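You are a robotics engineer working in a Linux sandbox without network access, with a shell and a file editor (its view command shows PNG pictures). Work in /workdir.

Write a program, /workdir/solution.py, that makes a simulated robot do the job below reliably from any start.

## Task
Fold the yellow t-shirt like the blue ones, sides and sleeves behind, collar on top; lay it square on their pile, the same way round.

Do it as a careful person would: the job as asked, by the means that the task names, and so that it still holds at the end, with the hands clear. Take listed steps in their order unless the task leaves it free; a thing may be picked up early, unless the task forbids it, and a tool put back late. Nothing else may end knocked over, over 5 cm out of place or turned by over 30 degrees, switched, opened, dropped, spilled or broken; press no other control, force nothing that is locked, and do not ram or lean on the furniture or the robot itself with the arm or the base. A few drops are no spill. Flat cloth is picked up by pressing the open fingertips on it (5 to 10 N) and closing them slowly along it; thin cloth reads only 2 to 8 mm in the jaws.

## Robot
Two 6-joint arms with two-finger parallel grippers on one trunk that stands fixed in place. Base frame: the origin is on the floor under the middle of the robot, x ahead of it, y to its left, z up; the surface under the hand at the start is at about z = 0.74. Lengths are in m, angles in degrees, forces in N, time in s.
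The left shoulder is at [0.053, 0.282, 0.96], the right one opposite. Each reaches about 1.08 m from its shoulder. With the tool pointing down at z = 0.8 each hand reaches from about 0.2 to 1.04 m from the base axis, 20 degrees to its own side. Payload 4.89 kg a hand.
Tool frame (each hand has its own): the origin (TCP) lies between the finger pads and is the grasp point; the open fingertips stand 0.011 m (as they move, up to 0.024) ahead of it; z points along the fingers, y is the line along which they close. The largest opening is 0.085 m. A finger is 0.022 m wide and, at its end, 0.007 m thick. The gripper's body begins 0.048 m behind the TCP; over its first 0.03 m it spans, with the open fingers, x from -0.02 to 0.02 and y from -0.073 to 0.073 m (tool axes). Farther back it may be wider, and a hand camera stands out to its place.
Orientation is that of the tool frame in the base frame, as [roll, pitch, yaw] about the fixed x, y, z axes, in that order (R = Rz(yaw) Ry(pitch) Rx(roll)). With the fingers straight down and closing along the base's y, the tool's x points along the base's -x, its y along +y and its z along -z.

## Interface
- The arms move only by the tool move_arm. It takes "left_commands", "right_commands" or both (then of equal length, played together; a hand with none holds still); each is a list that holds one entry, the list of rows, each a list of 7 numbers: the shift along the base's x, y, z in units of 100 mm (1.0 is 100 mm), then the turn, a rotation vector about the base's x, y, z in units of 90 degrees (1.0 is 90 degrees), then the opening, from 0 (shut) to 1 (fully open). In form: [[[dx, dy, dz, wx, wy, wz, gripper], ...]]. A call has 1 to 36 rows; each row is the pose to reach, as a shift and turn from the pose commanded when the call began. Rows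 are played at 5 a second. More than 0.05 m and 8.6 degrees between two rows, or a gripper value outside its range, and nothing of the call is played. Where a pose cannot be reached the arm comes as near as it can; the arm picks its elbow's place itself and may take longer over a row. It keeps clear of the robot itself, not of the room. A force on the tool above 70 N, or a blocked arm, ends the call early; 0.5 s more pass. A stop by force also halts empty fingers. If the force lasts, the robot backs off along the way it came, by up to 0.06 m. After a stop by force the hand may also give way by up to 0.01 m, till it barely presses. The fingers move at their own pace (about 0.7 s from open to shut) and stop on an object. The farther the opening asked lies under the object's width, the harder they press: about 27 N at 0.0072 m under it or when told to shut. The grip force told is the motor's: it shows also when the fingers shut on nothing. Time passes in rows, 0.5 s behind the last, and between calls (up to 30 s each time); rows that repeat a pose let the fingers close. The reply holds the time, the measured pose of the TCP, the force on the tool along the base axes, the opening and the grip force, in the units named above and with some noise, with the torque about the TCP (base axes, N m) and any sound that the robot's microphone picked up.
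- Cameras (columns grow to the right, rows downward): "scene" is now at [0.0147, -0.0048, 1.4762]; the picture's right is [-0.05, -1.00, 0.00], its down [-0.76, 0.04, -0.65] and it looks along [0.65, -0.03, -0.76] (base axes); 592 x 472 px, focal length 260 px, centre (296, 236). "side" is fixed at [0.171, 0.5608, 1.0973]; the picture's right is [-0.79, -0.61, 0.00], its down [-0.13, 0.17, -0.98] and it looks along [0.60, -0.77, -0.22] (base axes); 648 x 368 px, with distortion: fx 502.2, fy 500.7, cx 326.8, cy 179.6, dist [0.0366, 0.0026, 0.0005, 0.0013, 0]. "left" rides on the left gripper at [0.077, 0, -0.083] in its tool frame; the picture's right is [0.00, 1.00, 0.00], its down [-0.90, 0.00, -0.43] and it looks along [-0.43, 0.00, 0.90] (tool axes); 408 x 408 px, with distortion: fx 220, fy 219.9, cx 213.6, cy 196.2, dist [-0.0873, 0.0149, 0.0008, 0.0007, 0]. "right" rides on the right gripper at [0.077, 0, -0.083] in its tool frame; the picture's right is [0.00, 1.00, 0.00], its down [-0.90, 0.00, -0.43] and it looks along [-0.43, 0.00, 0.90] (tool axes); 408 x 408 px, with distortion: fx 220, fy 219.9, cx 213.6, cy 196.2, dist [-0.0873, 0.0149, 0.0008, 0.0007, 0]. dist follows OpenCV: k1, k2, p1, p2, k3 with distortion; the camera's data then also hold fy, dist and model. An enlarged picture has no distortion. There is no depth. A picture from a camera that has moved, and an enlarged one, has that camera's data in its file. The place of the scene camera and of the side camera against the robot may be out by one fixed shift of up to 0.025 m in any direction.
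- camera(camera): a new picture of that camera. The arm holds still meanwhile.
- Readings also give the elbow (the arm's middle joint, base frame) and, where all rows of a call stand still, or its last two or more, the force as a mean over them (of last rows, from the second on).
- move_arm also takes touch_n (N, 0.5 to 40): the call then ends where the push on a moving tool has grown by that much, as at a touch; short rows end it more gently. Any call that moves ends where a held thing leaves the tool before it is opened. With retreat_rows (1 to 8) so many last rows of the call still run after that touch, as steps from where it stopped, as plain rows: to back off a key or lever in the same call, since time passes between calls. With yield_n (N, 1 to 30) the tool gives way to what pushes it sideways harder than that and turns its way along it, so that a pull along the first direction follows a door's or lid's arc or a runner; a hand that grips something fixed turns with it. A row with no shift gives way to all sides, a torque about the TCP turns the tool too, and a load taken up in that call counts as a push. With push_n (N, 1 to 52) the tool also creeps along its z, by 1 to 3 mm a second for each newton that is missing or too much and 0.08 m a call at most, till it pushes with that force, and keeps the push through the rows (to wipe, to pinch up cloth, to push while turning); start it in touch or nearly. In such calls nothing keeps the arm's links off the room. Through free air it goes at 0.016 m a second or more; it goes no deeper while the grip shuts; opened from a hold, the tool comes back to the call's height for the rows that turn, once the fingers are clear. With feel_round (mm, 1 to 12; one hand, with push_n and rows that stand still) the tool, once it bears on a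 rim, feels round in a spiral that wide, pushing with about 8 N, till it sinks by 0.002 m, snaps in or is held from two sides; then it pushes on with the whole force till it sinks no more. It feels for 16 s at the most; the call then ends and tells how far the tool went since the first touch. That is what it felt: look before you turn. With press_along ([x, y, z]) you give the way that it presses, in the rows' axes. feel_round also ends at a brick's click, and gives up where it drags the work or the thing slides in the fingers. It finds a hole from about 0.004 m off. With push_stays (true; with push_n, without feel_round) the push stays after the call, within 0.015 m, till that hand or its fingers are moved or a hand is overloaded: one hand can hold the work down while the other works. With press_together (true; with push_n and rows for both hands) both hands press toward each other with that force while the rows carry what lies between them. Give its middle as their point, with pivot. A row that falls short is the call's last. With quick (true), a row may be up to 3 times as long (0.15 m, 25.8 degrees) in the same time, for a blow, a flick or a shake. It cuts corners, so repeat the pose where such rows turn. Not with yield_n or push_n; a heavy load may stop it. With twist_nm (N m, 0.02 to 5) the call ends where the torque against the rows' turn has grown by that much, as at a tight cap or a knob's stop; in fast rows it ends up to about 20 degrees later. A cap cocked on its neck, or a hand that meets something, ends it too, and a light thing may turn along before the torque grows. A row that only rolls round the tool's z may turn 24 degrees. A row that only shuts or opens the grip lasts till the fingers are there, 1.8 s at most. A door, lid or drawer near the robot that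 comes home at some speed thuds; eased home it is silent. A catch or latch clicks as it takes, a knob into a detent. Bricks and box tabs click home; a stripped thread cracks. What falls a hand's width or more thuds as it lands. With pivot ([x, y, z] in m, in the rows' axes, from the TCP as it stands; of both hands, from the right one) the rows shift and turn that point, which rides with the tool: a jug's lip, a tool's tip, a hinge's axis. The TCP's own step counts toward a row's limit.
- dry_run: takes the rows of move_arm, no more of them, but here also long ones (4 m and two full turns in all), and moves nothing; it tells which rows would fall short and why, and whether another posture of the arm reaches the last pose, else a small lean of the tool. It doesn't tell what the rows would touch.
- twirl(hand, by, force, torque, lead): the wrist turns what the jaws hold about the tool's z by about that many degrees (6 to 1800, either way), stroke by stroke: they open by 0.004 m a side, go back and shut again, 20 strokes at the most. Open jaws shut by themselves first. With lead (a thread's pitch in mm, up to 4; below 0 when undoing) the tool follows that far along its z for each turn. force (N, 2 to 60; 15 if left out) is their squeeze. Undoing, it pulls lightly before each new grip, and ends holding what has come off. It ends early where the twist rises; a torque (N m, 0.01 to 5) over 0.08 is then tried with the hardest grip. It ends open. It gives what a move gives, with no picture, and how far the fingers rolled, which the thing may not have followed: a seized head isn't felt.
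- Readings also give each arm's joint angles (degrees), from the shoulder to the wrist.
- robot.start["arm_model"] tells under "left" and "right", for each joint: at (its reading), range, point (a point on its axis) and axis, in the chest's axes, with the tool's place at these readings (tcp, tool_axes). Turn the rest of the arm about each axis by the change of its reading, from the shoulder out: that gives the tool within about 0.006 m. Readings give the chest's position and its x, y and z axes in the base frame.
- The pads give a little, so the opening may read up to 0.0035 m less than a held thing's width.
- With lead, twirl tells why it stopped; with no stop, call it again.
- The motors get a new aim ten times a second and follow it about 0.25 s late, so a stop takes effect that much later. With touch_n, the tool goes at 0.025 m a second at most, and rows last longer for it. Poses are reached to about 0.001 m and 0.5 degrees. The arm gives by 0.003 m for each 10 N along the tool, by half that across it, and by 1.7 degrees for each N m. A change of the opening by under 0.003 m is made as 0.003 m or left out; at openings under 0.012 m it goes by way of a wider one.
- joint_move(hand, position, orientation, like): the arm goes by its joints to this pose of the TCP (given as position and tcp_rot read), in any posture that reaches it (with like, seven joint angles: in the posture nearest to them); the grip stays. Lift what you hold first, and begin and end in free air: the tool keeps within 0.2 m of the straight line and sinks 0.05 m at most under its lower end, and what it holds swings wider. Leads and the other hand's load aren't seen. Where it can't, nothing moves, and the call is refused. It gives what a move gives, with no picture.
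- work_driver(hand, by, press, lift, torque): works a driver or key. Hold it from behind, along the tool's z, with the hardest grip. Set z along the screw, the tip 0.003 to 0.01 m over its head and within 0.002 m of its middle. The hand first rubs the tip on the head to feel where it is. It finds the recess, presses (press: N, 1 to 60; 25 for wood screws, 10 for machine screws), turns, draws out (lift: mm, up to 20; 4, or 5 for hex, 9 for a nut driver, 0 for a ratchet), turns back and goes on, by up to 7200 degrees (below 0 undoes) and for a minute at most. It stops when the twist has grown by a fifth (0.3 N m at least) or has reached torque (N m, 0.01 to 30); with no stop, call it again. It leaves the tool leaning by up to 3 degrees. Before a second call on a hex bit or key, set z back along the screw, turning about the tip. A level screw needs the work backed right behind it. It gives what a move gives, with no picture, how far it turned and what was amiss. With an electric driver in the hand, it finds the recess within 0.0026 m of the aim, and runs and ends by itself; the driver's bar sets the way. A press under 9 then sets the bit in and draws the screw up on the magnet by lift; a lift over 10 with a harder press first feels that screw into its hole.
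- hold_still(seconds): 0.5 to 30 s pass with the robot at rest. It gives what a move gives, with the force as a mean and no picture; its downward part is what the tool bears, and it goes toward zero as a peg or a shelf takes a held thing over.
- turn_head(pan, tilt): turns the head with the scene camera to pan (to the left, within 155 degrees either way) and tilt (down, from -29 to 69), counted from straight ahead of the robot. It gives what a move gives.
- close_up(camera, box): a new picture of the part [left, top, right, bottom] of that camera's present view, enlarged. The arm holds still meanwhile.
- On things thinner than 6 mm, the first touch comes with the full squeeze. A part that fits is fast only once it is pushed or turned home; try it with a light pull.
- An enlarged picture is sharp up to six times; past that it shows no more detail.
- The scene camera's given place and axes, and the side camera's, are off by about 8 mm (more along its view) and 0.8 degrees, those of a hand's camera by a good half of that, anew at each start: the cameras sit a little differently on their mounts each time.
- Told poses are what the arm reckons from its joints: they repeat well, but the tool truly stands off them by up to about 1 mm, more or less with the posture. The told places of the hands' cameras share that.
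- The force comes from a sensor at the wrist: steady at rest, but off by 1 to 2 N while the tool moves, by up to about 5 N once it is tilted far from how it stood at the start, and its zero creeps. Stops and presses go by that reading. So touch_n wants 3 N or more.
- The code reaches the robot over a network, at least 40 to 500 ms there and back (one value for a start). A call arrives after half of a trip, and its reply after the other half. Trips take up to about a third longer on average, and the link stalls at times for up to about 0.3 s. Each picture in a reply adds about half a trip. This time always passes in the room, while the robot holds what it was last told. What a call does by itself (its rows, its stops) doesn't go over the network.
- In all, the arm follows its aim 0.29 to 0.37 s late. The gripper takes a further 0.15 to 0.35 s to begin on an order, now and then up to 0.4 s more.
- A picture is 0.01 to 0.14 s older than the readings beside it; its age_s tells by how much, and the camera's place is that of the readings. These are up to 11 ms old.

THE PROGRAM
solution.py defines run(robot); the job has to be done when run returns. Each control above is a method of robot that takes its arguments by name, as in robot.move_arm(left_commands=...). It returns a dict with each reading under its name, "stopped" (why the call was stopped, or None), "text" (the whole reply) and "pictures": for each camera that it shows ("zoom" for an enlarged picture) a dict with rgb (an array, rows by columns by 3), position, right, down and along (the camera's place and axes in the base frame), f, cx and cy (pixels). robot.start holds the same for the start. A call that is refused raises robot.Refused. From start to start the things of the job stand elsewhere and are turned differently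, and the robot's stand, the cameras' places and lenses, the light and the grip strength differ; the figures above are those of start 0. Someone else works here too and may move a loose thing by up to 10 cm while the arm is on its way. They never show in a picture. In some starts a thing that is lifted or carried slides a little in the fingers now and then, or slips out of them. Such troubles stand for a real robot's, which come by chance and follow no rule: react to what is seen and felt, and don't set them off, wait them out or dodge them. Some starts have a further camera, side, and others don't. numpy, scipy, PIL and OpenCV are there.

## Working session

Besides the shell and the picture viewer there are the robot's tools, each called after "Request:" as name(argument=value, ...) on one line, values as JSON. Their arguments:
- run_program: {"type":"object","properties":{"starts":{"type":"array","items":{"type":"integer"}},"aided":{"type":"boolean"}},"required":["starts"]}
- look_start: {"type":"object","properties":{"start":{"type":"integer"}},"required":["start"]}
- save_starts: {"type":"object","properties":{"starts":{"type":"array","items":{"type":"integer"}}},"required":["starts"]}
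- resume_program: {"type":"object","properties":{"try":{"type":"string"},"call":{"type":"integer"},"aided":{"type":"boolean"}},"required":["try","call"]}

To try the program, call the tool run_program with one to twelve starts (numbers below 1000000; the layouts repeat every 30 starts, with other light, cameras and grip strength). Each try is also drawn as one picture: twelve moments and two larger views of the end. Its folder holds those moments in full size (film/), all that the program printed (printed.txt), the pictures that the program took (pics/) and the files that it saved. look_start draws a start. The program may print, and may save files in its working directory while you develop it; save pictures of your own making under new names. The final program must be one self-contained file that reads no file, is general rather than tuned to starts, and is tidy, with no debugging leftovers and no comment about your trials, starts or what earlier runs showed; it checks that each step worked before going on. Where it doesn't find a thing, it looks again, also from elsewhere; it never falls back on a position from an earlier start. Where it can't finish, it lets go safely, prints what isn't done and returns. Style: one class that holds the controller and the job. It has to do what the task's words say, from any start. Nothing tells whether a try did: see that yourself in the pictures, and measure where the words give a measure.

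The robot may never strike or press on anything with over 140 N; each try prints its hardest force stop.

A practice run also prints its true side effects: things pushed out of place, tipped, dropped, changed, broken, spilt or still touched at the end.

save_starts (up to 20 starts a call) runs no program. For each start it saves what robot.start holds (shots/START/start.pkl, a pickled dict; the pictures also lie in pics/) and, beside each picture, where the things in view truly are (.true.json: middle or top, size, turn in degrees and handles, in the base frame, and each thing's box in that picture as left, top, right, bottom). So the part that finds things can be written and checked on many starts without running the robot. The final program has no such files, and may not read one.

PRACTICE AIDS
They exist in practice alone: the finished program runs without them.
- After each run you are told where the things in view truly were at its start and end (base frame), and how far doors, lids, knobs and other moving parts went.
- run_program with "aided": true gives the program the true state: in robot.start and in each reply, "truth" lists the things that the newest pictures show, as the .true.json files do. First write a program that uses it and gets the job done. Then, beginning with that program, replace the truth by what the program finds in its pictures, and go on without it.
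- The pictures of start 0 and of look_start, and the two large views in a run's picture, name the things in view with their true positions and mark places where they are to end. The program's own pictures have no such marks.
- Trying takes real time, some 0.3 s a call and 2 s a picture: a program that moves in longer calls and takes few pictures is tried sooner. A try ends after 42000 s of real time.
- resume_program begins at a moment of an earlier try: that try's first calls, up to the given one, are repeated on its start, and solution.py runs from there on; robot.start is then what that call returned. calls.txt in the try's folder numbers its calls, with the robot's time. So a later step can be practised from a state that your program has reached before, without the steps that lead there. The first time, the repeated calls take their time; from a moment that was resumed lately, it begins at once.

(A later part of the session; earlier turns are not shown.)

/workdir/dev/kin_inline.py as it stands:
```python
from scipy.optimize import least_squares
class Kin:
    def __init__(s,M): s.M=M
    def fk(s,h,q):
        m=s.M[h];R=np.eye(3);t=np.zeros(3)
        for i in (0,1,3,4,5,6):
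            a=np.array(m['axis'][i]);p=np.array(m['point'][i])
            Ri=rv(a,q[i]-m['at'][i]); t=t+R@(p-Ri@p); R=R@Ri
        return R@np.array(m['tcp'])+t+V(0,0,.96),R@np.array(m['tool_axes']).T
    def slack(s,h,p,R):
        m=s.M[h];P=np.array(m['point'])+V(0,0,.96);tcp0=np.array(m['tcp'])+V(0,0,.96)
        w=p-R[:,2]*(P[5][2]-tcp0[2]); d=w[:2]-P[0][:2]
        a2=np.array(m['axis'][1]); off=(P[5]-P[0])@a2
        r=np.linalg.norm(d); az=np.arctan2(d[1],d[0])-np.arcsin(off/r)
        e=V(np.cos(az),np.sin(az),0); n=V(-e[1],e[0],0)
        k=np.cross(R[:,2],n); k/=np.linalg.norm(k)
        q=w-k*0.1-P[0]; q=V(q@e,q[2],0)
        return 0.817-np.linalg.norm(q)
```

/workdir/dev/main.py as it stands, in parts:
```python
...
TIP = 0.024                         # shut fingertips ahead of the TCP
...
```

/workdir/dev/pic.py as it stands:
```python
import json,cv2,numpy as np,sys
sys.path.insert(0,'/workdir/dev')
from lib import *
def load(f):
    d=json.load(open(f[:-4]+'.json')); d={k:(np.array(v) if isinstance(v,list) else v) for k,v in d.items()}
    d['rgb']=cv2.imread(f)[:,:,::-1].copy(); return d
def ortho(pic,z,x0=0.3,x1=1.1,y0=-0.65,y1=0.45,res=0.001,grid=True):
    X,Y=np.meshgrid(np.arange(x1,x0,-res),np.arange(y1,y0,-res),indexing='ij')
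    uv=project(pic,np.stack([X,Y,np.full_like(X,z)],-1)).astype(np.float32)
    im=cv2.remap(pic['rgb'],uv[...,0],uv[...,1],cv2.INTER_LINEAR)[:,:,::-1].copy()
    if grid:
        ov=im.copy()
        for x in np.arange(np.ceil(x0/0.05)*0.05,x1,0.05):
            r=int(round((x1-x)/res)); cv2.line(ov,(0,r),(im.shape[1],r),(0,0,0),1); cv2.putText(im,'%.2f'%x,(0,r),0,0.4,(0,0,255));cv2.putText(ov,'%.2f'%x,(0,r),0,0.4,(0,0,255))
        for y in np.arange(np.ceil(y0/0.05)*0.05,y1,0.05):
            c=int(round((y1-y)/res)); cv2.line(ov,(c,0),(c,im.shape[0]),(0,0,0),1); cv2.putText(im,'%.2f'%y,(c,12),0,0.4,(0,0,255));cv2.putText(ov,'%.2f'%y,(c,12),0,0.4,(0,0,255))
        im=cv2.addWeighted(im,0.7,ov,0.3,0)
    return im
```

```bash
cd /workdir; cat > dev/caps.py <<'E'
import pickle,numpy as np
from scipy.spatial.transform import Rotation
M=pickle.load(open('/workdir/shots/0/start.pkl','rb'))['arm_model']
AHEAD,LEFT,UP=np.eye(3); TIP=0.024
def unit(v): return v/np.linalg.norm(v)
def turn(a,d): return Rotation.from_rotvec(unit(a)*np.radians(d)).as_matrix()
def links(hand,tip,axes,flip=1):
    s=1 if hand=='left' else -1
    B=np.array([0.06,s*0.42,0.96]); z=axes[:,2]; W=tip-z*(TIP+0.242); d=W-B
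    h=np.arctan2(d[1],d[0])+s*np.arcsin(0.134/np.linalg.norm(d[:2]))
    f=np.array([np.cos(h),np.sin(h),0]); lat=-s*np.array([-f[1],f[0],0])
    a5=unit(np.cross(z,lat))*(-s)*flip
    P5=W-0.1*a5; P4=P5-0.127*lat; S=B+0.007*lat
    r=P4-S; D=np.linalg.norm(r); a,b=0.425,0.392
    c=np.clip((a*a+D*D-b*b)/(2*a*D),-1,1); n=unit(UP-r*(r@UP)/D**2)
    E=S+a*(c*r/D+np.sqrt(1-c*c)*n); u=unit(E-S); g=unit(P4-E); S1=B+0.138*lat
    return {'upper':(S1,S1+0.4*u,.05),'elbow':(E+.02*lat,E+.14*lat,.055),'fore':(E+.01*g,E+.39*g,.038),'w1':(P4-.02*lat,P4+.12*lat,.04),
      'w2':(P5-.01*a5,P5+.11*a5,.04),'w3':(W-.02*z,W+.08*z,.04),'body':(W+.1*z,W+.17*z,.04)},a+b-D
def segd(a,b,c,d):
    t=np.linspace(0,1,25)[:,None]; P=a+(b-a)*t; v=d-c; s=np.clip((P-c)@v/(v@v),0,1)[:,None]
    return np.linalg.norm(P-c-s*v,axis=1).min()
def clear(L,R,flip=1):
    A,_=links('left',L[0],L[1],flip);Bb,_=links('right',R[0],R[1])
    return min((segd(a[0],a[1],b[0],b[1])-a[2]-b[2],i,j) for i,a in A.items() for j,b in Bb.items())
if __name__=='__main__':
    D=np.diag([-1.,1,-1]); np.set_printoptions(precision=3,suppress=True)
    print(links('left',np.array([0.566,0.262,1.025-TIP]),D)); print(links('right',np.array([0.548,-0.263,1.015-TIP]),D))
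    import json,re
    for s in range(6):
      for l in open(f'/workdir/runs/013_start{s}/res.txt'):
        px,py,yaw,ll,lt,rl,rt,sl,t=json.loads(l)
        if lt>35 or rl==20 or ll==20: continue
        pu=turn(UP,yaw)[:,0]; v=np.cross(UP,pu); c=np.array([px,py,0.794])-pu*0.09
        def ax(side,lean,tilt):
            x=side*v; return turn(v,-tilt)@turn(pu,-side*lean)@np.column_stack([x,np.cross(x,UP),-UP])
        m=re.search(r'right hand would fall short: row ([\d, ]+)\(row \d+: ([^;]+);',t)
        bad=[int(x) for x in re.findall(r'\d+',m.group(1))] if m else []
        k=18
        while k in bad: k-=1
        k=min(k+1,18)
        r=clear((c+v*0.068,ax(1,ll,lt)),(c+v*(-0.148+0.01*(k-2)),ax(-1,rl,rt)))
        print(s,ll,lt,rl,rt,k,'%.3f'%r[0],r[1:],m.group(2) if m else '', 'row2 %.3f %s %s'%clear((c+v*0.068,ax(1,ll,lt)),(c+v*(-0.148),ax(-1,rl,rt))))
E
python3 dev/caps.py | cut -c1-900 | head -140
```

```text
({'upper': (array([0.054, 0.282, 0.96 ]), array([0.09 , 0.28 , 1.358]), 0.05), 'elbow': (array([0.097, 0.391, 1.383]), array([0.092, 0.271, 1.383]), 0.055), 'fore': (array([0.108, 0.411, 1.38 ]), array([0.47 , 0.394, 1.268]), 0.038), 'w1': (array([0.473, 0.414, 1.267]), array([0.466, 0.274, 1.267]), 0.04), 'w2': (array([0.456, 0.267, 1.267]), array([0.576, 0.262, 1.267]), 0.04), 'w3': (array([0.566, 0.262, 1.287]), array([0.566, 0.262, 1.187]), 0.04), 'body': (array([0.566, 0.262, 1.167]), array([0.566, 0.262, 1.097]), 0.04)}, np.float64(0.30249308132366326))
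({'upper': (array([ 0.054, -0.282,  0.96 ]), array([ 0.076, -0.281,  1.359]), 0.05), 'elbow': (array([ 0.083, -0.392,  1.384]), array([ 0.077, -0.272,  1.384]), 0.055), 'fore': (array([ 0.093, -0.411,  1.381]), array([ 0.452, -0.395,  1.258]), 0.038), 'w1': (array([ 0.455, -0.415,  1.257]), array([ 0.448, -0.275,  1.257]), 0.04), 'w2': (array([ 0.438, -0.268,  1.257]), array([ 0.558, -0.263,  1.257]), 0.04), 'w3': (array([ 0.548, -0.263,  1.277]), array([ 0.548, -0.263,  1.177]), 0.04), 'body': (array([ 0.548, -0.263,  1.157]), array([ 0.548, -0.263,  1.087]), 0.04)}, np.float64(0.3229514324624015))
0 0 20 0 -5 18 -0.056 ('w2', 'w2') the arm would meet the other arm row2 0.021 w2 upper
0 0 20 0 10 18 -0.056 ('w2', 'w2') the arm would meet the other arm row2 0.018 w2 upper
0 0 20 0 25 15 -0.002 ('w2', 'w2') the arm would meet the other arm row2 0.019 w2 upper
0 0 20 0 40 2 0.031 ('w3', 'upper') the arm would meet the robot's body row2 0.031 w3 upper
0 0 20 10 -5 18 -0.029 ('w2', 'w2') the arm would meet the other arm row2 0.018 w2 upper
0 0 20 10 10 18 -0.026 ('w2', 'w2') the arm would meet the other arm row2 0.018 w2 upper
0 0 20 10 25 18 -0.007 ('body', 'body') the arm would meet the other arm row2 0.020 w2 upper
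0 0 20 10 40 7 0.027 ('w2', 'upper') joint 3 at its end (1 is at the shoulder) row2 0.030 w2 upper
0 0 35 0 -5 18 0.006 ('body', 'body') the arm would meet the other arm row2 -0.024 w2 upper
0 0 35 0 10 18 -0.056 ('w3', 'w2') the arm would meet the other arm row2 -0.029 w2 upper
0 0 35 0 25 15 -0.046 ('w2', 'w2') the arm would meet the other arm row2 -0.030 w2 upper
0 0 35 0 40 2 -0.030 ('w3', 'upper') the arm would meet the robot's body row2 -0.030 w3 upper
0 0 35 10 -5 18 -0.007 ('w2', 'upper') the arm would meet the other arm row2 -0.028 w2 upper
0 0 35 10 10 18 -0.034 ('w2', 'w2') the arm would meet the other arm row2 -0.030 w2 upper
0 0 35 10 25 18 -0.042 ('w3', 'w2') the arm would meet the other arm row2 -0.030 w3 upper
0 0 35 10 40 7 -0.034 ('w3', 'upper') the arm would meet the robot's body row2 -0.031 w3 upper
0 10 20 0 -5 16 -0.007 ('w2', 'w2') the arm would meet the other arm row2 0.044 w2 upper
0 10 20 0 10 17 -0.007 ('w2', 'w2') the arm would meet the other arm row2 0.042 w2 upper
0 10 20 0 25 6 0.042 ('w2', 'upper') the arm would meet the robot's body row2 0.043 w2 upper
0 10 20 0 40 2 0.056 ('w3', 'upper') the arm would meet the robot's body row2 0.056 w3 upper
0 10 20 10 -5 18 0.014 ('w2', 'w2')  row2 0.042 w2 upper
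0 10 20 10 10 18 0.011 ('body', 'body')  row2 0.042 w2 upper
0 10 20 10 25 12 0.042 ('w2', 'upper') the arm would meet the robot's body row2 0.045 w2 upper
0 10 20 10 40 3 0.053 ('w3', 'upper') the arm would meet the robot's body row2 0.054 w3 upper
0 10 35 0 -5 18 0.018 ('body', 'body') the arm would meet the other arm row2 -0.002 w2 upper
0 10 35 0 10 18 -0.028 ('w2', 'w2') the arm would meet the other arm row2 -0.009 w3 upper
0 10 35 0 25 15 -0.009 ('w2', 'w2') the arm would meet the other arm row2 -0.014 w3 upper
0 10 35 0 40 2 0.006 ('w2', 'upper') the arm would meet the robot's body row2 0.006 w2 upper
0 10 35 10 -5 18 0.013 ('w2', 'upper') the arm would meet the other arm row2 -0.008 w3 upper
0 10 35 10 10 18 0.005 ('w2', 'w2')  row2 -0.013 w3 upper
0 10 35 10 25 18 -0.004 ('w2', 'w2')  row2 -0.012 w3 upper
0 10 35 10 40 7 -0.001 ('w3', 'upper') the arm would meet the robot's body row2 0.005 w3 upper
1 0 20 0 -5 9 -0.004 ('w2', 'w2') the arm would meet the other arm row2 0.055 w2 w2
1 0 20 0 10 8 -0.003 ('w2', 'w2') the arm would meet the other arm row2 0.044 w2 w2
1 0 20 0 25 16 -0.011 ('w2', 'w2') the arm would meet the other arm row2 0.044 w2 upper
1 0 20 0 40 11 0.040 ('w2', 'upper') the arm would meet the robot's body row2 0.042 w2 upper
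1 0 20 10 -5 13 0.004 ('w2', 'w2') the arm would meet the other arm row2 0.050 w2 upper
1 0 20 10 10 12 0.002 ('w2', 'w2') the arm would meet the other arm row2 0.047 w2 upper
1 0 20 10 25 18 -0.007 ('body', 'body')  row2 0.042 w2 upper
1 0 20 10 40 15 0.028 ('body', 'body') the arm would meet the robot's body row2 0.043 w2 upper
1 0 35 0 -5 18 0.006 ('body', 'body') the arm would meet the other arm row2 0.013 w2 upper
1 0 35 0 10 18 -0.051 ('w2', 'w1') the arm would meet the other arm row2 0.004 w2 upper
1 0 35 0 25 18 -0.068 ('w2', 'w2') the arm would meet the other arm row2 -0.006 w2 upper
1 0 35 0 40 18 -0.027 ('w2', 'w2') the arm would meet the other arm row2 -0.009 w2 upper
1 0 35 10 -5 18 0.018 ('body', 'body') the arm would meet the other arm row2 0.006 w2 upper
1 0 35 10 10 18 -0.034 ('w2', 'w2') the arm would meet the other arm row2 -0.001 w2 upper
1 0 35 10 25 18 -0.047 ('w3', 'w2') the arm would meet the other arm row2 -0.008 w2 upper
1 0 35 10 40 18 -0.007 ('body', 'body')  row2 -0.008 w2 upper
1 10 20 0 -5 14 -0.001 ('w2', 'w2') the arm would meet the other arm row2 0.065 w2 upper
1 10 20 0 10 15 -0.006 ('w2', 'w2') the arm would meet the other arm row2 0.061 w2 upper
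1 10 20 0 25 18 -0.007 ('body', 'body')  row2 0.057 w2 upper
1 10 20 0 40 11 0.057 ('w2', 'upper') the arm would meet the robot's body row2 0.060 w2 upper
1 10 20 10 -5 18 0.007 ('w2', 'w2')  row2 0.060 w2 upper
1 10 20 10 10 18 0.003 ('w2', 'w2')  row2 0.058 w2 upper
1 10 20 10 25 18 0.010 ('body', 'body')  row2 0.057 w2 upper
1 10 20 10 40 15 0.044 ('body', 'body') the arm would meet the robot's body row2 0.061 w2 upper
1 10 35 0 -5 18 0.018 ('body', 'body') the arm would meet the other arm row2 0.021 w2 upper
1 10 35 0 10 18 -0.036 ('w2', 'w2') the arm would meet the other arm row2 0.014 w2 upper
1 10 35 0 25 18 -0.031 ('w2', 'w2') the arm would meet the other arm row2 0.010 w2 upper
1 10 35 0 40 18 -0.007 ('body', 'body') the arm would meet the other arm row2 0.010 w2 upper
1 10 35 10 -5 18 0.030 ('body', 'body') the arm would meet the other arm row2 0.016 w2 upper
1 10 35 10 10 18 0.001 ('w2', 'w2') the arm would meet the other arm row2 0.011 w2 upper
1 10 35 10 25 18 -0.010 ('w2', 'w2') the arm would meet the other arm row2 0.009 w2 upper
1 10 35 10 40 18 0.010 ('body', 'body') the arm would meet the other arm row2 0.011 w2 upper
2 0 20 0 -5 10 -0.004 ('w2', 'w2') the arm would meet the other arm row2 0.043 w2 upper
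2 0 20 0 10 11 -0.008 ('w2', 'w2') the arm would meet the other arm row2 0.040 w2 upper
2 0 20 0 25 6 0.038 ('w2', 'upper') the arm would meet the robot's body row2 0.037 w2 upper
2 0 20 0 40 2 0.041 ('w3', 'upper') the arm would meet the robot's body row2 0.041 w3 upper
2 0 20 10 -5 14 0.003 ('w2', 'w2') the arm would meet the other arm row2 0.039 w2 upper
2 0 20 10 10 15 -0.005 ('w2', 'w2') the arm would meet the other arm row2 0.038 w2 upper
2 0 20 10 25 11 0.039 ('w2', 'upper') the arm would meet the robot's body row2 0.038 w2 upper
2 0 20 10 40 2 0.041 ('w3', 'upper') the arm would meet the robot's body row2 0.041 w3 upper
2 0 35 0 -5 18 0.006 ('body', 'body') the arm would meet the other arm row2 -0.004 w2 upper
2 0 35 0 10 18 -0.056 ('w2', 'w2') the arm would meet the other arm row2 -0.009 w2 upper
2 0 35 0 25 18 -0.057 ('w2', 'w2') the arm would meet the other arm row2 -0.018 w3 upper
2 0 35 0 40 2 -0.018 ('w3', 'upper') the arm would meet the robot's body row2 -0.018 w3 upper
2 0 35 10 -5 18 0.016 ('w2', 'upper') the arm would meet the other arm row2 -0.008 w2 upper
2 0 35 10 10 18 -0.032 ('w2', 'w2') the arm would meet the other arm row2 -0.012 w2 upper
2 0 35 10 25 18 -0.033 ('w2', 'w2') the arm would meet the other arm row2 -0.021 w3 upper
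2 0 35 10 40 6 -0.022 ('w3', 'upper') the arm would meet the robot's body row2 -0.019 w3 upper
2 10 20 0 -5 17 -0.009 ('w2', 'w2') the arm would meet the other arm row2 0.065 w2 upper
2 10 20 0 10 18 -0.009 ('w2', 'w2') the arm would meet the other arm row2 0.062 w2 upper
2 10 20 0 25 6 0.060 ('w2', 'upper') the arm would meet the robot's body row2 0.058 w3 upper
2 10 20 0 40 2 0.069 ('w3', 'upper') the arm would meet the robot's body row2 0.069 w3 upper
2 10 20 10 -5 18 0.018 ('w2', 'w2')  row2 0.062 w2 upper
2 10 20 10 10 18 0.011 ('body', 'body')  row2 0.060 w2 upper
2 10 20 10 25 11 0.061 ('w2', 'upper') the arm would meet the robot's body row2 0.058 w3 upper
2 10 20 10 40 2 0.067 ('w3', 'upper') the arm would meet the robot's body row2 0.067 w3 upper
2 10 35 0 -5 18 0.018 ('body', 'body') the arm would meet the other arm row2 0.011 w3 upper
2 10 35 0 10 18 -0.023 ('w2', 'w2') the arm would meet the other arm row2 0.004 w3 upper
2 10 35 0 25 18 -0.015 ('w2', 'w2') the arm would meet the other arm row2 0.000 w3 upper
2 10 35 0 40 2 0.019 ('w2', 'upper') the arm would meet the robot's body row2 0.019 w2 upper
2 10 35 10 -5 18 0.030 ('body', 'body') the arm would meet the other arm row2 0.004 w3 upper
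2 10 35 10 10 18 0.009 ('w2', 'w2') the arm would meet the other arm row2 0.001 w3 upper
2 10 35 10 25 18 0.005 ('w2', 'w2') the arm would meet the robot's body row2 0.002 w3 upper
2 10 35 10 40 6 0.014 ('w3', 'upper') the arm would meet the robot's body row2 0.019 w2 upper
3 0 20 0 -5 8 -0.000 ('w2', 'w2') the arm would meet the other arm row2 0.051 w2 w2
3 0 20 0 10 7 -0.004 ('w2', 'w2') the arm would meet the other arm row2 0.038 w2 w2
3 0 20 0 25 15 -0.010 ('w2', 'w2') the arm would meet the other arm row2 0.044 w2 upper
3 0 20 0 40 14 0.022 ('body', 'body') the arm would meet the robot's body row2 0.039 w2 upper
3 0 20 10 -5 13 0.001 ('w2', 'w2') the arm would meet the other arm row2 0.050 w2 upper
3 0 20 10 10 11 0.001 ('w2', 'w2') the arm would meet the other arm row2 0.047 w2 upper
3 0 20 10 25 18 -0.007 ('body', 'body') the arm would meet the other arm row2 0.042 w2 upper
3 0 20 10 40 18 -0.000 ('body', 'body')  row2 0.040 w2 upper
3 0 35 0 -5 18 0.006 ('body', 'body') the arm would meet the other arm row2 0.017 w2 upper
3 0 35 0 10 18 -0.050 ('w2', 'w1') the arm would meet the other arm row2 0.007 w2 upper
3 0 35 0 25 18 -0.076 ('w2', 'w2') the arm would meet the other arm row2 -0.005 w2 upper
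3 0 35 0 40 18 -0.030 ('w2', 'w2') the arm would meet the other arm row2 -0.012 w2 upper
3 0 35 10 -5 18 0.018 ('body', 'body') the arm would meet the other arm row2 0.009 w2 upper
3 0 35 10 10 18 -0.031 ('w2', 'w2')  row2 0.001 w2 upper
3 0 35 10 25 18 -0.060 ('w3', 'w2') the arm would meet the other arm row2 -0.008 w2 upper
3 0 35 10 40 18 -0.015 ('w2', 'w2') the arm would meet the other arm row2 -0.012 w2 upper
3 10 20 0 -5 13 0.001 ('w2', 'w2') the arm would meet the other arm row2 0.060 w2 upper
3 10 20 0 10 13 -0.006 ('w2', 'w2') the arm would meet the other arm row2 0.056 w2 upper
3 10 20 0 25 18 -0.007 ('body', 'body')  row2 0.051 w2 upper
3 10 20 0 40 14 0.037 ('body', 'body') the arm would meet the robot's body row2 0.052 w2 upper
3 10 20 10 -5 18 0.002 ('w2', 'w2') the arm would meet the other arm row2 0.055 w2 upper
3 10 20 10 10 17 -0.001 ('w2', 'w2') the arm would meet the other arm row2 0.053 w2 upper
3 10 20 10 25 18 0.010 ('body', 'body')  row2 0.051 w2 upper
3 10 20 10 40 18 0.015 ('body', 'body')  row2 0.053 w2 upper
3 10 35 0 -5 18 0.018 ('body', 'body') the arm would meet the other arm row2 0.017 w2 upper
3 10 35 0 10 18 -0.039 ('w2', 'w2') the arm would meet the other arm row2 0.009 w2 upper
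3 10 35 0 25 18 -0.044 ('w2', 'w2') the arm would meet the other arm row2 0.002 w2 upper
3 10 35 0 40 18 -0.007 ('body', 'body') the arm would meet the other arm row2 0.001 w2 upper
3 10 35 10 -5 18 0.030 ('body', 'body') the arm would meet the other arm row2 0.012 w2 upper
3 10 35 10 10 18 -0.003 ('w2', 'w2') the arm would meet the other arm row2 0.005 w2 upper
3 10 35 10 25 18 -0.021 ('w2', 'w2') the arm would meet the other arm row2 0.001 w2 upper
3 10 35 10 40 18 0.002 ('w2', 'upper') the arm would meet the other arm row2 0.001 w2 upper
4 0 20 0 -5 10 0.002 ('w2', 'w2') the arm would meet the other arm row2 0.068 w2 w2
4 0 20 0 10 13 -0.011 ('w2', 'w2') the arm would meet the other arm row2 0.066 w2 w2
4 0 20 0 25 16 -0.006 ('w2', 'w2') the arm would meet the other arm row2 0.094 w2 w2
4 0 20 0 40 18 -0.015 ('body', 'body')  row2 0.127 w2 upper
4 0 20 10 -5 15 0.001 ('w2', 'w2') the arm would meet the other arm row2 0.110 w2 w2
4 0 20 10 10 17 -0.007 ('w2', 'w2') the arm would meet the other arm row2 0.103 w2 w2
4 0 20 10 25 18 -0.007 ('body', 'body')  row2 0.120 w2 w2
4 0 20 10 40 18 -0.000 ('body', 'body')  row2 0.128 w2 upper
4 0 35 0 -5 18 0.006 ('w2', 'w2') the arm would meet the other arm row2 0.094 w2 w2
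4 0 35 0 10 10 -0.004 ('w2', 'w2') the arm would meet the other arm row2 0.062 w2 w2
```

```bash
cd /workdir; cat dev/fake2.py; cat /tmp/t.py; sed -n 272,306p dev/main.py
```

```text
"""stand-in with a geometric cloth and a crude renderer; checks code paths, row limits, reach, perception logic"""
import sys,pickle,json,os,time,numpy as np,cv2,importlib;sys.path[:0]=['/workdir','/workdir/dev']
from lib import *
exec(open('/workdir/dev/kin_inline.py').read()); exec(open('/workdir/dev/lay.py').read())
def fill(poly,res):
    poly=np.array(poly); lo=poly.min(0); im=np.zeros(((np.ptp(poly,axis=0)/res).astype(int)+2)[::-1],np.uint8)
    cv2.fillPoly(im,[np.int32((poly-lo)/res*16)],1,shift=4); v,u=np.nonzero(im); return np.column_stack([u*res+lo[0],v*res+lo[1],0*u])
H=[(0,.1665),(.262,.1665),(.247,.203),(.34,.255),(.448,.053),(.4345,.02)]
SH=fill(H+[(u,-v) for u,v in H[::-1]],0.0015)
H=[(-.1145,.0945),(.09,.0945),(.1145,.053),(.101,.02)]; BL=fill(H+[(u,-v) for u,v in H[::-1]],0.0015)
class Fake:
    class Refused(Exception): pass
    def __init__(s,n,events=()):
        s.start=pickle.load(open(f'/workdir/shots/{n%30}/start.pkl','rb')); rng=np.random.default_rng(n); s.K=Kin(s.start['arm_model'])
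        s.st={k:v for k,v in s.start.items() if k!='pictures'}; s.rows=s.calls=s.pics=s.drys=0; s.events=dict(events)
        o,yaw,pc,py=LAY[n%30]; s.cloth=SH@rz(yaw).T+V(o[0],o[1],.742); s.pc=V(pc[0],pc[1],0); s.py=py+90
        s.err={'scene':np.r_[rng.normal(0,.012,3),rng.normal(0,.008,3)],'right':np.r_[rng.normal(0,.003,3),rng.normal(0,.005,3)]}
        p=s.start['pictures']['right']; R=s.R('right'); s.rel=((p['position']-s.st['right_position'])@R,R.T@np.column_stack([p['right'],p['down'],p['along']]))
        s.held={}; s.pinches=0
    def R(s,h): return Rot.from_euler('xyz',s.st[h+'_tcp_rot'],degrees=True).as_matrix()
    def tip(s,h): return np.array(s.st[h+'_position'])+0.024*s.R(h)[:,2]
    def poses(s,kw):
        out={}
        for h in('left','right'):
            if h+'_commands' in kw:
                r=np.array(kw[h+'_commands'][0]); assert len(r)<=36 and r[:,6].min()>=0 and r[:,6].max()<=1,r
                out[h]=[(np.array(s.st[h+'_position'])+x[:3]*.1,Rot.from_rotvec(x[3:6]*np.pi/2).as_matrix()@s.R(h),x[6]) for x in r]
        assert len({len(v) for v in out.values()})==1
        return out
    def move_arm(s,**kw):
        s.st=dict(s.st,stopped=None); s.calls+=1; P=s.poses(kw); rel={}
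        for h,path in P.items():
            p0,R0=np.array(s.st[h+'_position']),s.R(h); pp,RR=p0,R0
            for p,R,g in path:
                d=np.linalg.norm(p-pp); a=np.degrees(Rot.from_matrix(R@RR.T).magnitude()); sl=s.K.slack(h,p,R)
                if d>0.05 or a>8.6 or sl<0:
                    import traceback; print('LIMIT',h,round(d,3),round(a,1),round(sl,3),[(f.name,f.lineno) for f in traceback.extract_stack()[-4:-1]])
                pp,RR=p,R
                if h in s.held:
                    if g>0: rel[h]=s.held.pop(h)
                    else: s.held[h].append(p+0.024*R[:,2])
            p=p.copy()
            if 'push_n' in kw: p[2]=0.741-0.024*R[2,2]
            if 'touch_n' in kw and np.linalg.norm((p-s.pc)[:2])<.09: p[2]=0.806; s.st['stopped']='touch'
            if 'push_n' in kw and g==1: s.cloth=(s.cloth-p0*V(1,1,0))@rz(np.degrees(Rot.from_matrix(R@R0.T).as_rotvec()[2])).T+p*V(1,1,0)
            s.st[h+'_position']=p.tolist(); s.st[h+'_tcp_rot']=Rot.from_matrix(R).as_euler('xyz',degrees=True).tolist()
            s.st[h+'_ft_force']=[0,0,kw.get('push_n',0)]
            if 'push_n' in kw and g==0 and np.linalg.norm((s.cloth-s.tip(h))[:,:2],axis=1).min()<.003: s.held[h]=[s.tip(h)]
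            s.st[h+'_grip_width']=0.003 if h in s.held else g*0.085
        if rel: s.drop(rel)
        if 'push_n' in kw and g==0: s.pinches+=1
        for k in list(s.events):
            if k[0]=='shirt' and s.pinches==k[1] and 'push_n' not in kw and not s.held and max(s.tip(h)[2] for h in P)<.82 and len(P)==2 and not rel:
                d=s.events.pop(k); c=s.cloth.mean(0); s.cloth=(s.cloth-c)@rz(d[2]).T+c+V(d[0],d[1],0)
            if k[0]=='pile' and s.pinches==k[1]: d=s.events.pop(k); s.pc+=V(d[0],d[1],0); s.py+=d[2]
        n=len(path); s.rows+=n; s.st['time_s']+=n*0.2+1
        return s.st
    def drop(s,rel):
        A=np.array([np.array(v)[0] for v in rel.values()]); B=np.array([v[-1] for v in rel.values()]); M=np.mean([v for v in rel.values()],0)
        if len(M)<3: return
        if M[:,2].max()>0.97 and B[0,2]>0.78:
            e0,e1=A[0]-A[1],B[0]-B[1]; R=rz(np.degrees(np.arctan2(e1[1],e1[0])-np.arctan2(e0[1],e0[0])))@rv(e0*V(1,1,0),180)
            s.cloth=(s.cloth-A.mean(0))@R.T+B.mean(0); s.cloth[:,2]=0.792; return
        k=M[:,2].argmax(); m=(M[k]-M[-1])*V(1,1,0); m/=np.linalg.norm(m); line=M[len(M)-(9 if abs(m[1])>.7 else 11)]@m
        drag=2*line-(M[0]+M[-1])@m; s.cloth+=m*drag; line-=0.005; d=s.cloth@m-line; f=d>0
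        s.cloth[f]-=2*d[f,None]*m; s.cloth[f,2]+=0.005
    def dry_run(s,**kw):
        s.drys+=1; return {'text':'every row is in reach' if min(s.K.slack(h,p,R) for h,q in s.poses(kw).items() for p,R,g in q)>0 else 'no'}
    def hold_still(s,seconds): s.st['time_s']+=seconds; return s.st
    def render(s,name,pic):
        s.pics+=1; A=np.column_stack([pic['right'],pic['down'],pic['along']]); e=s.err[name]; B=A@Rot.from_rotvec(e[3:]).as_matrix()
        true=dict(pic,position=pic['position']+A@e[:3],right=B[:,0],down=B[:,1],along=B[:,2]); im=np.full_like(pic['rgb'],180); h,w=im.shape[:2]
        pile=np.vstack([BL@rz(s.py).T+s.pc+V(0,0,z) for z in(.742,.752,.763,.775)])
        for P,c in((pile,(50,85,140)),(s.cloth,(190,155,60))):
            uv=project(true,P[(P-true['position'])@true['along']>0.6*np.linalg.norm(P-true['position'],axis=1)]); uv=np.floor(uv).astype(int); uv=uv[(uv>=0).all(1)&(uv<(w,h)).all(1)]
            m=np.zeros((h,w),np.uint8); m[uv[:,1],uv[:,0]]=1; im[cv2.morphologyEx(m,cv2.MORPH_CLOSE,np.ones((3,3)))>0]=c
        return dict(pic,rgb=im)
    def camera(s,camera):
        pic=dict(s.start['pictures'][camera])
        if camera=='right': R=s.R('right'); A=R@s.rel[1]; pic.update(position=s.st['right_position']+R@s.rel[0],right=A[:,0],down=A[:,1],along=A[:,2])
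        return {**s.st,'pictures':{camera:s.render(camera,pic)}}
    def close_up(s,camera,box):
        pic=dict(s.start['pictures'][camera]); k=pic['rgb'].shape[1]/(box[2]-box[0]); pic.pop('dist',0); pic.pop('fy',0)
        pic.update(f=pic['f']*k,cx=(pic['cx']-box[0])*k,cy=(pic['cy']-box[1])*k)
        return {**s.st,'pictures':{'zoom':s.render(camera,pic)}}
if __name__=='__main__':
    import solution; os.makedirs('/tmp/f',exist_ok=True); os.chdir('/tmp/f'); ev=eval(os.environ.get('EV','{}'))
    for n in sys.argv[1:]:
        t=time.time(); f=Fake(int(n),ev); solution.run(f); c=(f.cloth-f.pc)@rz(f.py)
        print(n,'rows',f.rows,'calls',f.calls,'pics',f.pics,'dry',f.drys,'t %.0f'%f.st['time_s'],'cpu %.0f'%(time.time()-t),c.min(0)[:2].round(3),c.max(0)[:2].round(3))
import sys;sys.path[:0]=['/workdir','/workdir/dev']
import solution,numpy as np
from fake2 import Fake
F=solution.ShirtFolder
old=F.choose
def choose(self,grips,paths,ways):
    ways=list(ways)
    try:
        w=old(self,grips,paths,ways); print("  ",np.round(w,3),"lean %.0f"%np.degrees(np.arcsin(abs(grips["left"][0][1][2,0]))),end=""); return w
    except RuntimeError:
        starts={h:self.shut(g) for h,g in grips.items()}
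        best=max(ways,key=lambda w:min(self.slack(h,t,a) for h,p in paths(starts,*w).items() for t,a,_ in p))
        print(best)
        for h,p in paths(starts,*best).items(): print(h,np.round([self.slack(h,t,a) for t,a,_ in p+self.release(p[-1])],3))
        raise
F.choose=choose
for n in sys.argv[1:]:
    f=Fake(int(n)); solution.run(f); print(n)
            def misfit(errors, scale):
                reference = self.ground('scene', picture, pixels, TABLE + 0.002, errors[:6])
                normals = np.cross(np.roll(reference, 4, axis=0) - np.roll(reference, -4, axis=0), UP)
                normals /= np.linalg.norm(normals, axis=1, keepdims=True) + 1e-9
                points = np.vstack([self.ground('right', *view, TABLE + 0.002, errors[6:]) for view in views])
                nearest = cKDTree(reference).query(points)[1]
                gaps = np.sum((points - reference[nearest]) * normals[nearest], axis=1)
                spread = np.repeat([0.02, 0.015, 0.005, 0.008], 3)
                return np.r_[np.arctan(gaps / scale) * scale, 0.002 * errors / spread]

            errors = np.zeros(12)
            if len(views) > 2:
                for scale in (0.03, 0.008, 0.003):
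                    fit = least_squares(misfit, errors, args=(scale,), x_scale=0.01, max_nfev=15)
                    errors = fit.x
                if np.percentile(np.abs(fit.fun), 75) < 0.002:
                    self.errors = {'scene': errors[:6], 'right': errors[6:]}
                    return
        raise RuntimeError('the cameras do not agree on where the shirt lies')

    @staticmethod
    def align(model, outline, origin, yaw):
        """Origin and yaw, searched round the given ones, that lay the model's points on an outline; and the misfit."""
        tree = cKDTree(outline[:, :2])
        model = model[::max(1, len(model) // 120)]

        def gaps(pose):
            return tree.query((model @ turn(UP, pose[2]).T)[:, :2] + pose[:2])[0]

        steps = np.linspace(-0.12, 0.12, 13)
        guesses = np.array([*origin[:2], yaw]) + np.array(list(product(steps, steps, range(-24, 25, 8))))
        best = min(guesses, key=lambda pose: np.minimum(gaps(pose), 0.025).mean())
        for scale in (0.01, 0.003):
            best = least_squares(gaps, best, loss='cauchy', f_scale=scale, x_scale=(0.01, 0.01, 2)).x
        return at_height(best, origin[2]), best[2], np.median(gaps(best))
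```

```bash
cd /workdir; for s in 34 35 36 37 39 40 41 43 48 49 53 58; do echo == $s $(grep "^layout" runs/012_start$s/log.txt); grep "^way\|^packet\|^end\|^pile2\|^track" runs/012_start$s/log.txt | cut -c1-100; grep -i "not done\|lies folded" runs/012_start$s/printed.txt; done
```

```text
== 34 layout 4 {}
pile2 c [0.551, -0.511] yaw 0.2 L 0.221 W 0.180 span 0.184
track [0.477, -0.084] yaw 0.6
way [0.0, 0.0]
track [0.476, -0.093] yaw 0.9
track [0.476, -0.094] yaw 1.3
way [0.01, 16.0]
track [0.473, -0.087] yaw 0.4
packet1 c [0.695, -0.085] yaw 0.3 L 0.441 W 0.191 span 0.196
way [0.13]
packet2 c [0.674, -0.086] yaw 1.4 L 0.237 W 0.200 span 0.203
packet3 c [0.672, -0.088] yaw 170.5 L 0.235 W 0.199 span 0.203
Not done: the arms cannot reach far enough
== 35 layout 5 {'SLEEVE_ALLOWANCE': 0.02, 'CUFF': 0.9, 'HANG_PITCH': 25}
pile2 c [0.54, -0.291] yaw 6.0 L 0.222 W 0.180 span 0.184
track [0.489, 0.109] yaw -3.4
way [0.06, 16.0]
track [0.485, 0.074] yaw -3.0
track [0.485, 0.074] yaw -2.9
way [0.0, 8.0]
track [0.483, 0.014] yaw -2.3
way [0.0, 0.0]
track [0.483, 0.014] yaw -2.3
Not done: the left side of the shirt did not fold
== 36 layout 6 {'CUFF': 0.9, 'SIDE_TILT': 35, 'OVERSHOOT': 0.02}
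pile2 c [0.609, -0.282] yaw 10.0 L 0.221 W 0.181 span 0.184
track [0.484, 0.087] yaw 4.8
way [0.1, 16.0]
track [0.484, 0.012] yaw 6.3
track [0.483, 0.012] yaw 6.3
way [0.0, 16.0]
track [0.482, 0.007] yaw 6.0
packet1 c [0.702, 0.03] yaw 5.9 L 0.442 W 0.208 span 0.215
way [0.12]
packet2 c [0.688, 0.03] yaw 5.6 L 0.244 W 0.212 span 0.215
packet3 c [0.684, 0.028] yaw 175.6 L 0.242 W 0.211 span 0.215
way [40, 0, 35]
end c [0.615, -0.281] yaw 11.4 L 0.243 W 0.222 span 0.231
Not done: the shirt lies on the pile, but 0.041 m off its edges or size
== 37 layout 7 {'SLEEVE_ALLOWANCE': 0.02, 'OVERSHOOT': 0}
pile2 c [0.703, -0.35] yaw -3.3 L 0.223 W 0.181 span 0.185
track [0.472, 0.069] yaw -0.4
way [0.0, 16.0]
track [0.47, 0.064] yaw 0.0
track [0.47, 0.063] yaw 0.1
way [0.0, 0.0]
track [0.467, 0.066] yaw 0.5
packet1 c [0.687, 0.068] yaw 0.2 L 0.441 W 0.201 span 0.214
way [0.11]
packet2 c [0.68, 0.064] yaw -1.2 L 0.243 W 0.208 span 0.219
packet3 c [0.678, 0.061] yaw 161.9 L 0.242 W 0.206 span 0.218
way [70, 0, 35]
end c [0.706, -0.355] yaw -3.1 L 0.246 W 0.210 span 0.223
Not done: the shirt lies on the pile, but 0.029 m off its edges or size
== 39 layout 9 {'CUFF': 0.4, 'SLEEVE_ALLOWANCE': 0.017}
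pile2 c [0.505, -0.426] yaw -1.0 L 0.223 W 0.181 span 0.184
track [0.373, -0.033] yaw -4.0
way [0.0, 0.0]
track [0.369, -0.039] yaw -3.4
track [0.369, -0.039] yaw -3.4
way [0.0, 0.0]
track [0.366, -0.036] yaw -3.5
packet1 c [0.587, -0.05] yaw -3.6 L 0.442 W 0.195 span 0.199
way [0.02]
packet2 c [0.673, -0.057] yaw -4.7 L 0.242 W 0.202 span 0.206
packet3 c [0.67, -0.06] yaw 163.2 L 0.242 W 0.200 span 0.203
packet4 c [0.669, -0.062] yaw 173.8 L 0.242 W 0.201 span 0.204
way [40, 10, 15]
end c [0.52, -0.428] yaw -3.7 L 0.227 W 0.204 span 0.213
The yellow shirt lies folded on the pile.
== 40 layout 10 {'SIDE_TILT': 40, 'HEM_ALLOWANCE': 0.009}
pile2 c [0.545, -0.489] yaw 7.7 L 0.222 W 0.181 span 0.185
track [0.404, -0.129] yaw 6.7
way [0.0, 0.0]
track [0.403, -0.135] yaw 7.0
track [0.403, -0.135] yaw 7.0
way [0.01, 16.0]
track [0.402, -0.132] yaw 7.5
packet1 c [0.62, -0.101] yaw 7.5 L 0.444 W 0.201 span 0.207
way [0.03]
packet2 c [0.697, -0.092] yaw 6.3 L 0.245 W 0.213 span 0.216
packet3 c [0.694, -0.091] yaw 177.7 L 0.244 W 0.209 span 0.213
way [40, 20, 15]
end c [0.563, -0.491] yaw 6.2 L 0.235 W 0.212 span 0.219
Not done: the shirt lies on the pile, but 0.031 m off its edges or size
== 41 layout 11 {'HANG_PITCH': 25, 'OVERSHOOT': 0.02, 'SIDE_TILT': 40}
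pile2 c [0.592, -0.292] yaw 8.4 L 0.221 W 0.180 span 0.184
track [0.438, 0.1] yaw 1.5
way [0.04, 16.0]
track [0.435, 0.085] yaw 1.5
track [0.435, 0.085] yaw 1.6
way [0.0, 0.0]
track [0.432, 0.08] yaw 1.5
packet1 c [0.653, 0.085] yaw 1.5 L 0.441 W 0.204 span 0.211
way [0.09]
packet2 c [0.669, 0.089] yaw -0.0 L 0.239 W 0.207 span 0.211
packet3 c [0.667, 0.089] yaw -177.8 L 0.238 W 0.207 span 0.209
way [25, 0, 35]
end c [0.595, -0.29] yaw 8.4 L 0.242 W 0.214 span 0.226
Not done: the shirt lies on the pile, but 0.034 m off its edges or size
== 43 layout 13 {'PITCH_COST': 1, 'CUFF': 0.9, 'SIDE_TILT': 35}
pile2 c [0.584, -0.47] yaw 2.0 L 0.221 W 0.180 span 0.184
track [0.482, -0.116] yaw 4.4
way [0.0, 0.0]
track [0.481, -0.12] yaw 4.3
track [0.481, -0.12] yaw 4.3
way [0.09, 16.0]
track [0.468, -0.047] yaw 2.7
packet1 c [0.688, -0.036] yaw 2.6 L 0.442 W 0.202 span 0.205
way [0.09]
packet2 c [0.706, -0.038] yaw 1.3 L 0.240 W 0.208 span 0.213
packet3 c [0.705, -0.041] yaw 166.5 L 0.239 W 0.205 span 0.208
packet4 c [0.705, -0.043] yaw 176.4 L 0.238 W 0.204 span 0.208
way [40, 30, 15]
end c [0.59, -0.467] yaw 2.5 L 0.235 W 0.212 span 0.221
Not done: the shirt lies on the pile, but 0.032 m off its edges or size
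== 48 layout 18 {'OVERSHOOT': 0, 'HEM_ALLOWANCE': 0.009, 'SLEEVE_ALLOWANCE': 0.017}
pile2 c [0.581, -0.335] yaw 1.9 L 0.220 W 0.179 span 0.182
track [0.446, 0.049] yaw 0.2
way [0.0, 8.0]
track [0.444, 0.041] yaw 0.6
track [0.444, 0.041] yaw 0.7
way [0.0, 0.0]
track [0.442, 0.044] yaw 0.9
packet1 c [0.662, 0.047] yaw 0.9 L 0.443 W 0.193 span 0.197
way [0.09]
packet2 c [0.681, 0.046] yaw -0.3 L 0.237 W 0.197 span 0.200
packet3 c [0.681, 0.044] yaw 176.9 L 0.236 W 0.194 span 0.196
way [40, 0, 35]
end c [0.585, -0.335] yaw 1.5 L 0.241 W 0.200 span 0.208
The yellow shirt lies folded on the pile.
== 49 layout 19 {'CUFF': 0.5}
pile2 c [0.643, -0.464] yaw 0.6 L 0.220 W 0.180 span 0.182
track [0.368, -0.08] yaw 3.4
way [0.0, 0.0]
track [0.367, -0.086] yaw 3.4
track [0.367, -0.086] yaw 3.4
way [0.0, 0.0]
track [0.365, -0.083] yaw 3.5
packet1 c [0.585, -0.068] yaw 3.5 L 0.443 W 0.188 span 0.191
way [0.0]
packet2 c [0.689, -0.06] yaw 6.1 L 0.240 W 0.199 span 0.205
packet3 c [0.688, -0.057] yaw 169.5 L 0.239 W 0.193 span 0.199
way [70, 25, 35]
end c [0.648, -0.464] yaw 1.6 L 0.245 W 0.196 span 0.203
The yellow shirt lies folded on the pile.
== 53 layout 23 {'PITCH_COST': 1, 'SLEEVE_ALLOWANCE': 0.02}
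pile2 c [0.559, -0.492] yaw 7.6 L 0.221 W 0.180 span 0.183
track [0.464, -0.107] yaw 0.3
way [0.0, 0.0]
track [0.463, -0.112] yaw 0.1
track [0.463, -0.113] yaw 0.2
way [0.01, 16.0]
track [0.46, -0.109] yaw -0.1
packet1 c [0.68, -0.108] yaw -0.1 L 0.439 W 0.197 span 0.204
way [0.13]
packet2 c [0.656, -0.11] yaw -1.3 L 0.242 W 0.201 span 0.207
packet3 c [0.659, -0.117] yaw 170.9 L 0.242 W 0.201 span 0.207
packet4 c [0.66, -0.12] yaw 179.5 L 0.240 W 0.201 span 0.207
way [55, 10, 25]
end c [0.583, -0.487] yaw 6.0 L 0.224 W 0.207 span 0.221
Not done: the shirt lies on the pile, but 0.027 m off its edges or size
== 58 layout 28 {'CUFF': 0.5, 'SIDE_TILT': 20}
pile2 c [0.495, -0.484] yaw -5.8 L 0.222 W 0.180 span 0.184
track [0.441, -0.075] yaw -7.3
way [0.0, 0.0]
track [0.44, -0.08] yaw -7.2
track [0.439, -0.08] yaw -7.1
way [0.0, 0.0]
track [0.438, -0.077] yaw -7.3
packet1 c [0.657, -0.104] yaw -7.3 L 0.442 W 0.190 span 0.194
way [0.13]
packet2 c [0.634, -0.104] yaw -8.3 L 0.238 W 0.193 span 0.197
packet3 c [0.629, -0.107] yaw 153.5 L 0.236 W 0.191 span 0.194
packet4 c [0.629, -0.109] yaw 161.8 L 0.236 W 0.191 span 0.194
way [55, 10, 25]
end c [0.537, -0.491] yaw -13.1 L 0.204 W 0.200 span 0.208
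Not done: the shirt lies on the pile, but 0.038 m off its edges or size
```

```bash
cd /workdir; cat dev/crop.py; python3 dev/crop.py 012 packet1,packet2,end,ends 49,48,37 380 4; ls runs/012_start49; grep "^T end" runs/012_start49/log.txt | cut -c1-1500
```

```text
"""ortho crops of saved hand pictures: crop.py RUN names starts size cols"""
import sys,glob,os;sys.path.insert(0,'/workdir/dev')
from pic import *
import main
run=sys.argv[1]; st=sys.argv[3].split(',') if sys.argv[3]!='all' else sorted((d.split('start')[-1] for d in glob.glob(f'/workdir/runs/{run}_start*')),key=int)
N=int(sys.argv[4]); ims=[]
for s in st:
    for n in sys.argv[2].split(','):
        f=f'/workdir/runs/{run}_start{s}/v_{n}.png'; im=np.zeros((N,N,3),np.uint8)
        if os.path.exists(f):
            p=load(f)
            if p['rgb'].shape[0]==p['rgb'].shape[1] and 'dist' in p:
                o=np.load(f'/workdir/runs/{run}_start{s}/o_{n}.npy'); c=(o.min(0)+o.max(0))/2; h=max(0.16,np.ptp(o[:,0])/2+0.02)
                im=cv2.resize(ortho(p,c[2],c[0]-h,c[0]+h,c[1]-h,c[1]+h,2*h/N,grid=False),(N,N))
            else:
                a=p['rgb'][:,:,::-1]; k=min(a.shape[:2]); y,x=(a.shape[0]-k)//2,(a.shape[1]-k)//2; im=cv2.resize(a[y:y+k,x:x+k],(N,N),interpolation=cv2.INTER_AREA)
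        cv2.putText(im,f'{s}:{n}',(3,14),0,0.5,(0,0,255),1); ims.append(im)
cols=int(sys.argv[5])
while len(ims)%cols: ims.append(np.zeros((N,N,3),np.uint8))
cv2.imwrite('/workdir/dev/m.png',np.vstack([np.hstack(ims[i:i+cols]) for i in range(0,len(ims),cols)]))
calls.txt
film
film.png
log.txt
o_end.npy
o_packet1.npy
o_packet2.npy
o_packet3.npy
o_pile1.npy
o_pile2.npy
o_pile3.npy
o_track1.npy
o_track2.npy
o_track3.npy
o_track4.npy
pics
printed.txt
solution.py
v_end.json
v_end.png
v_ends.json
v_ends.png
v_hang.json
v_hang.png
v_laid.json
v_laid.png
v_laids.json
v_laids.png
v_moved1.json
v_moved1.png
v_moved2.json
v_moved2.png
v_moved3.json
v_moved3.png
v_moved4.json
v_moved4.png
v_moved5.json
v_moved5.png
v_moved6.json
v_moved6.png
v_packet1.json
v_packet1.png
v_packet1s.json
v_packet1s.png
v_packet2.json
v_packet2.png
v_packet2s.json
v_packet2s.png
v_packet3.json
v_packet3.png
v_packet3s.json
v_packet3s.png
v_pile1.json
v_pile1.png
v_pile2.json
v_pile2.png
v_pile3.json
v_pile3.png
v_track1.json
v_track1.png
v_track2.json
v_track2.png
v_track3.json
v_track3.png
v_track4.json
v_track4.png
T end [{"name": "yellow t-shirt", "centre": [0.638, -0.466, 0.795], "corners": [[0.545, -0.376, 0.792], [0.533, -0.556, 0.8], [0.752, -0.562, 0.779], [0.751, -0.363, 0.787]], "top_z": 0.816, "own_corners": [[0.706, -0.43, 0.789], [0.713, -0.51, 0.786], [0.688, -0.448, 0.791], [0.681, -0.461, 0.794]], "lies_open": 0.31, "neck": [0.762, -0.464, 0.782]}, {"name": "folded blue t-shirt", "centre": [0.646, -0.466, 0.771], "size": [0.189, 0.229, 0.021], "yaw": -90.0, "tilt": 0, "foot_top_z": [0.761, 0.782]}, {"name": "folded blue t-shirt", "centre": [0.656, -0.463, 0.75], "size": [0.189, 0.229, 0.021], "yaw": -92.0, "tilt": 0, "foot_top_z": [0.738, 0.762]}]
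```

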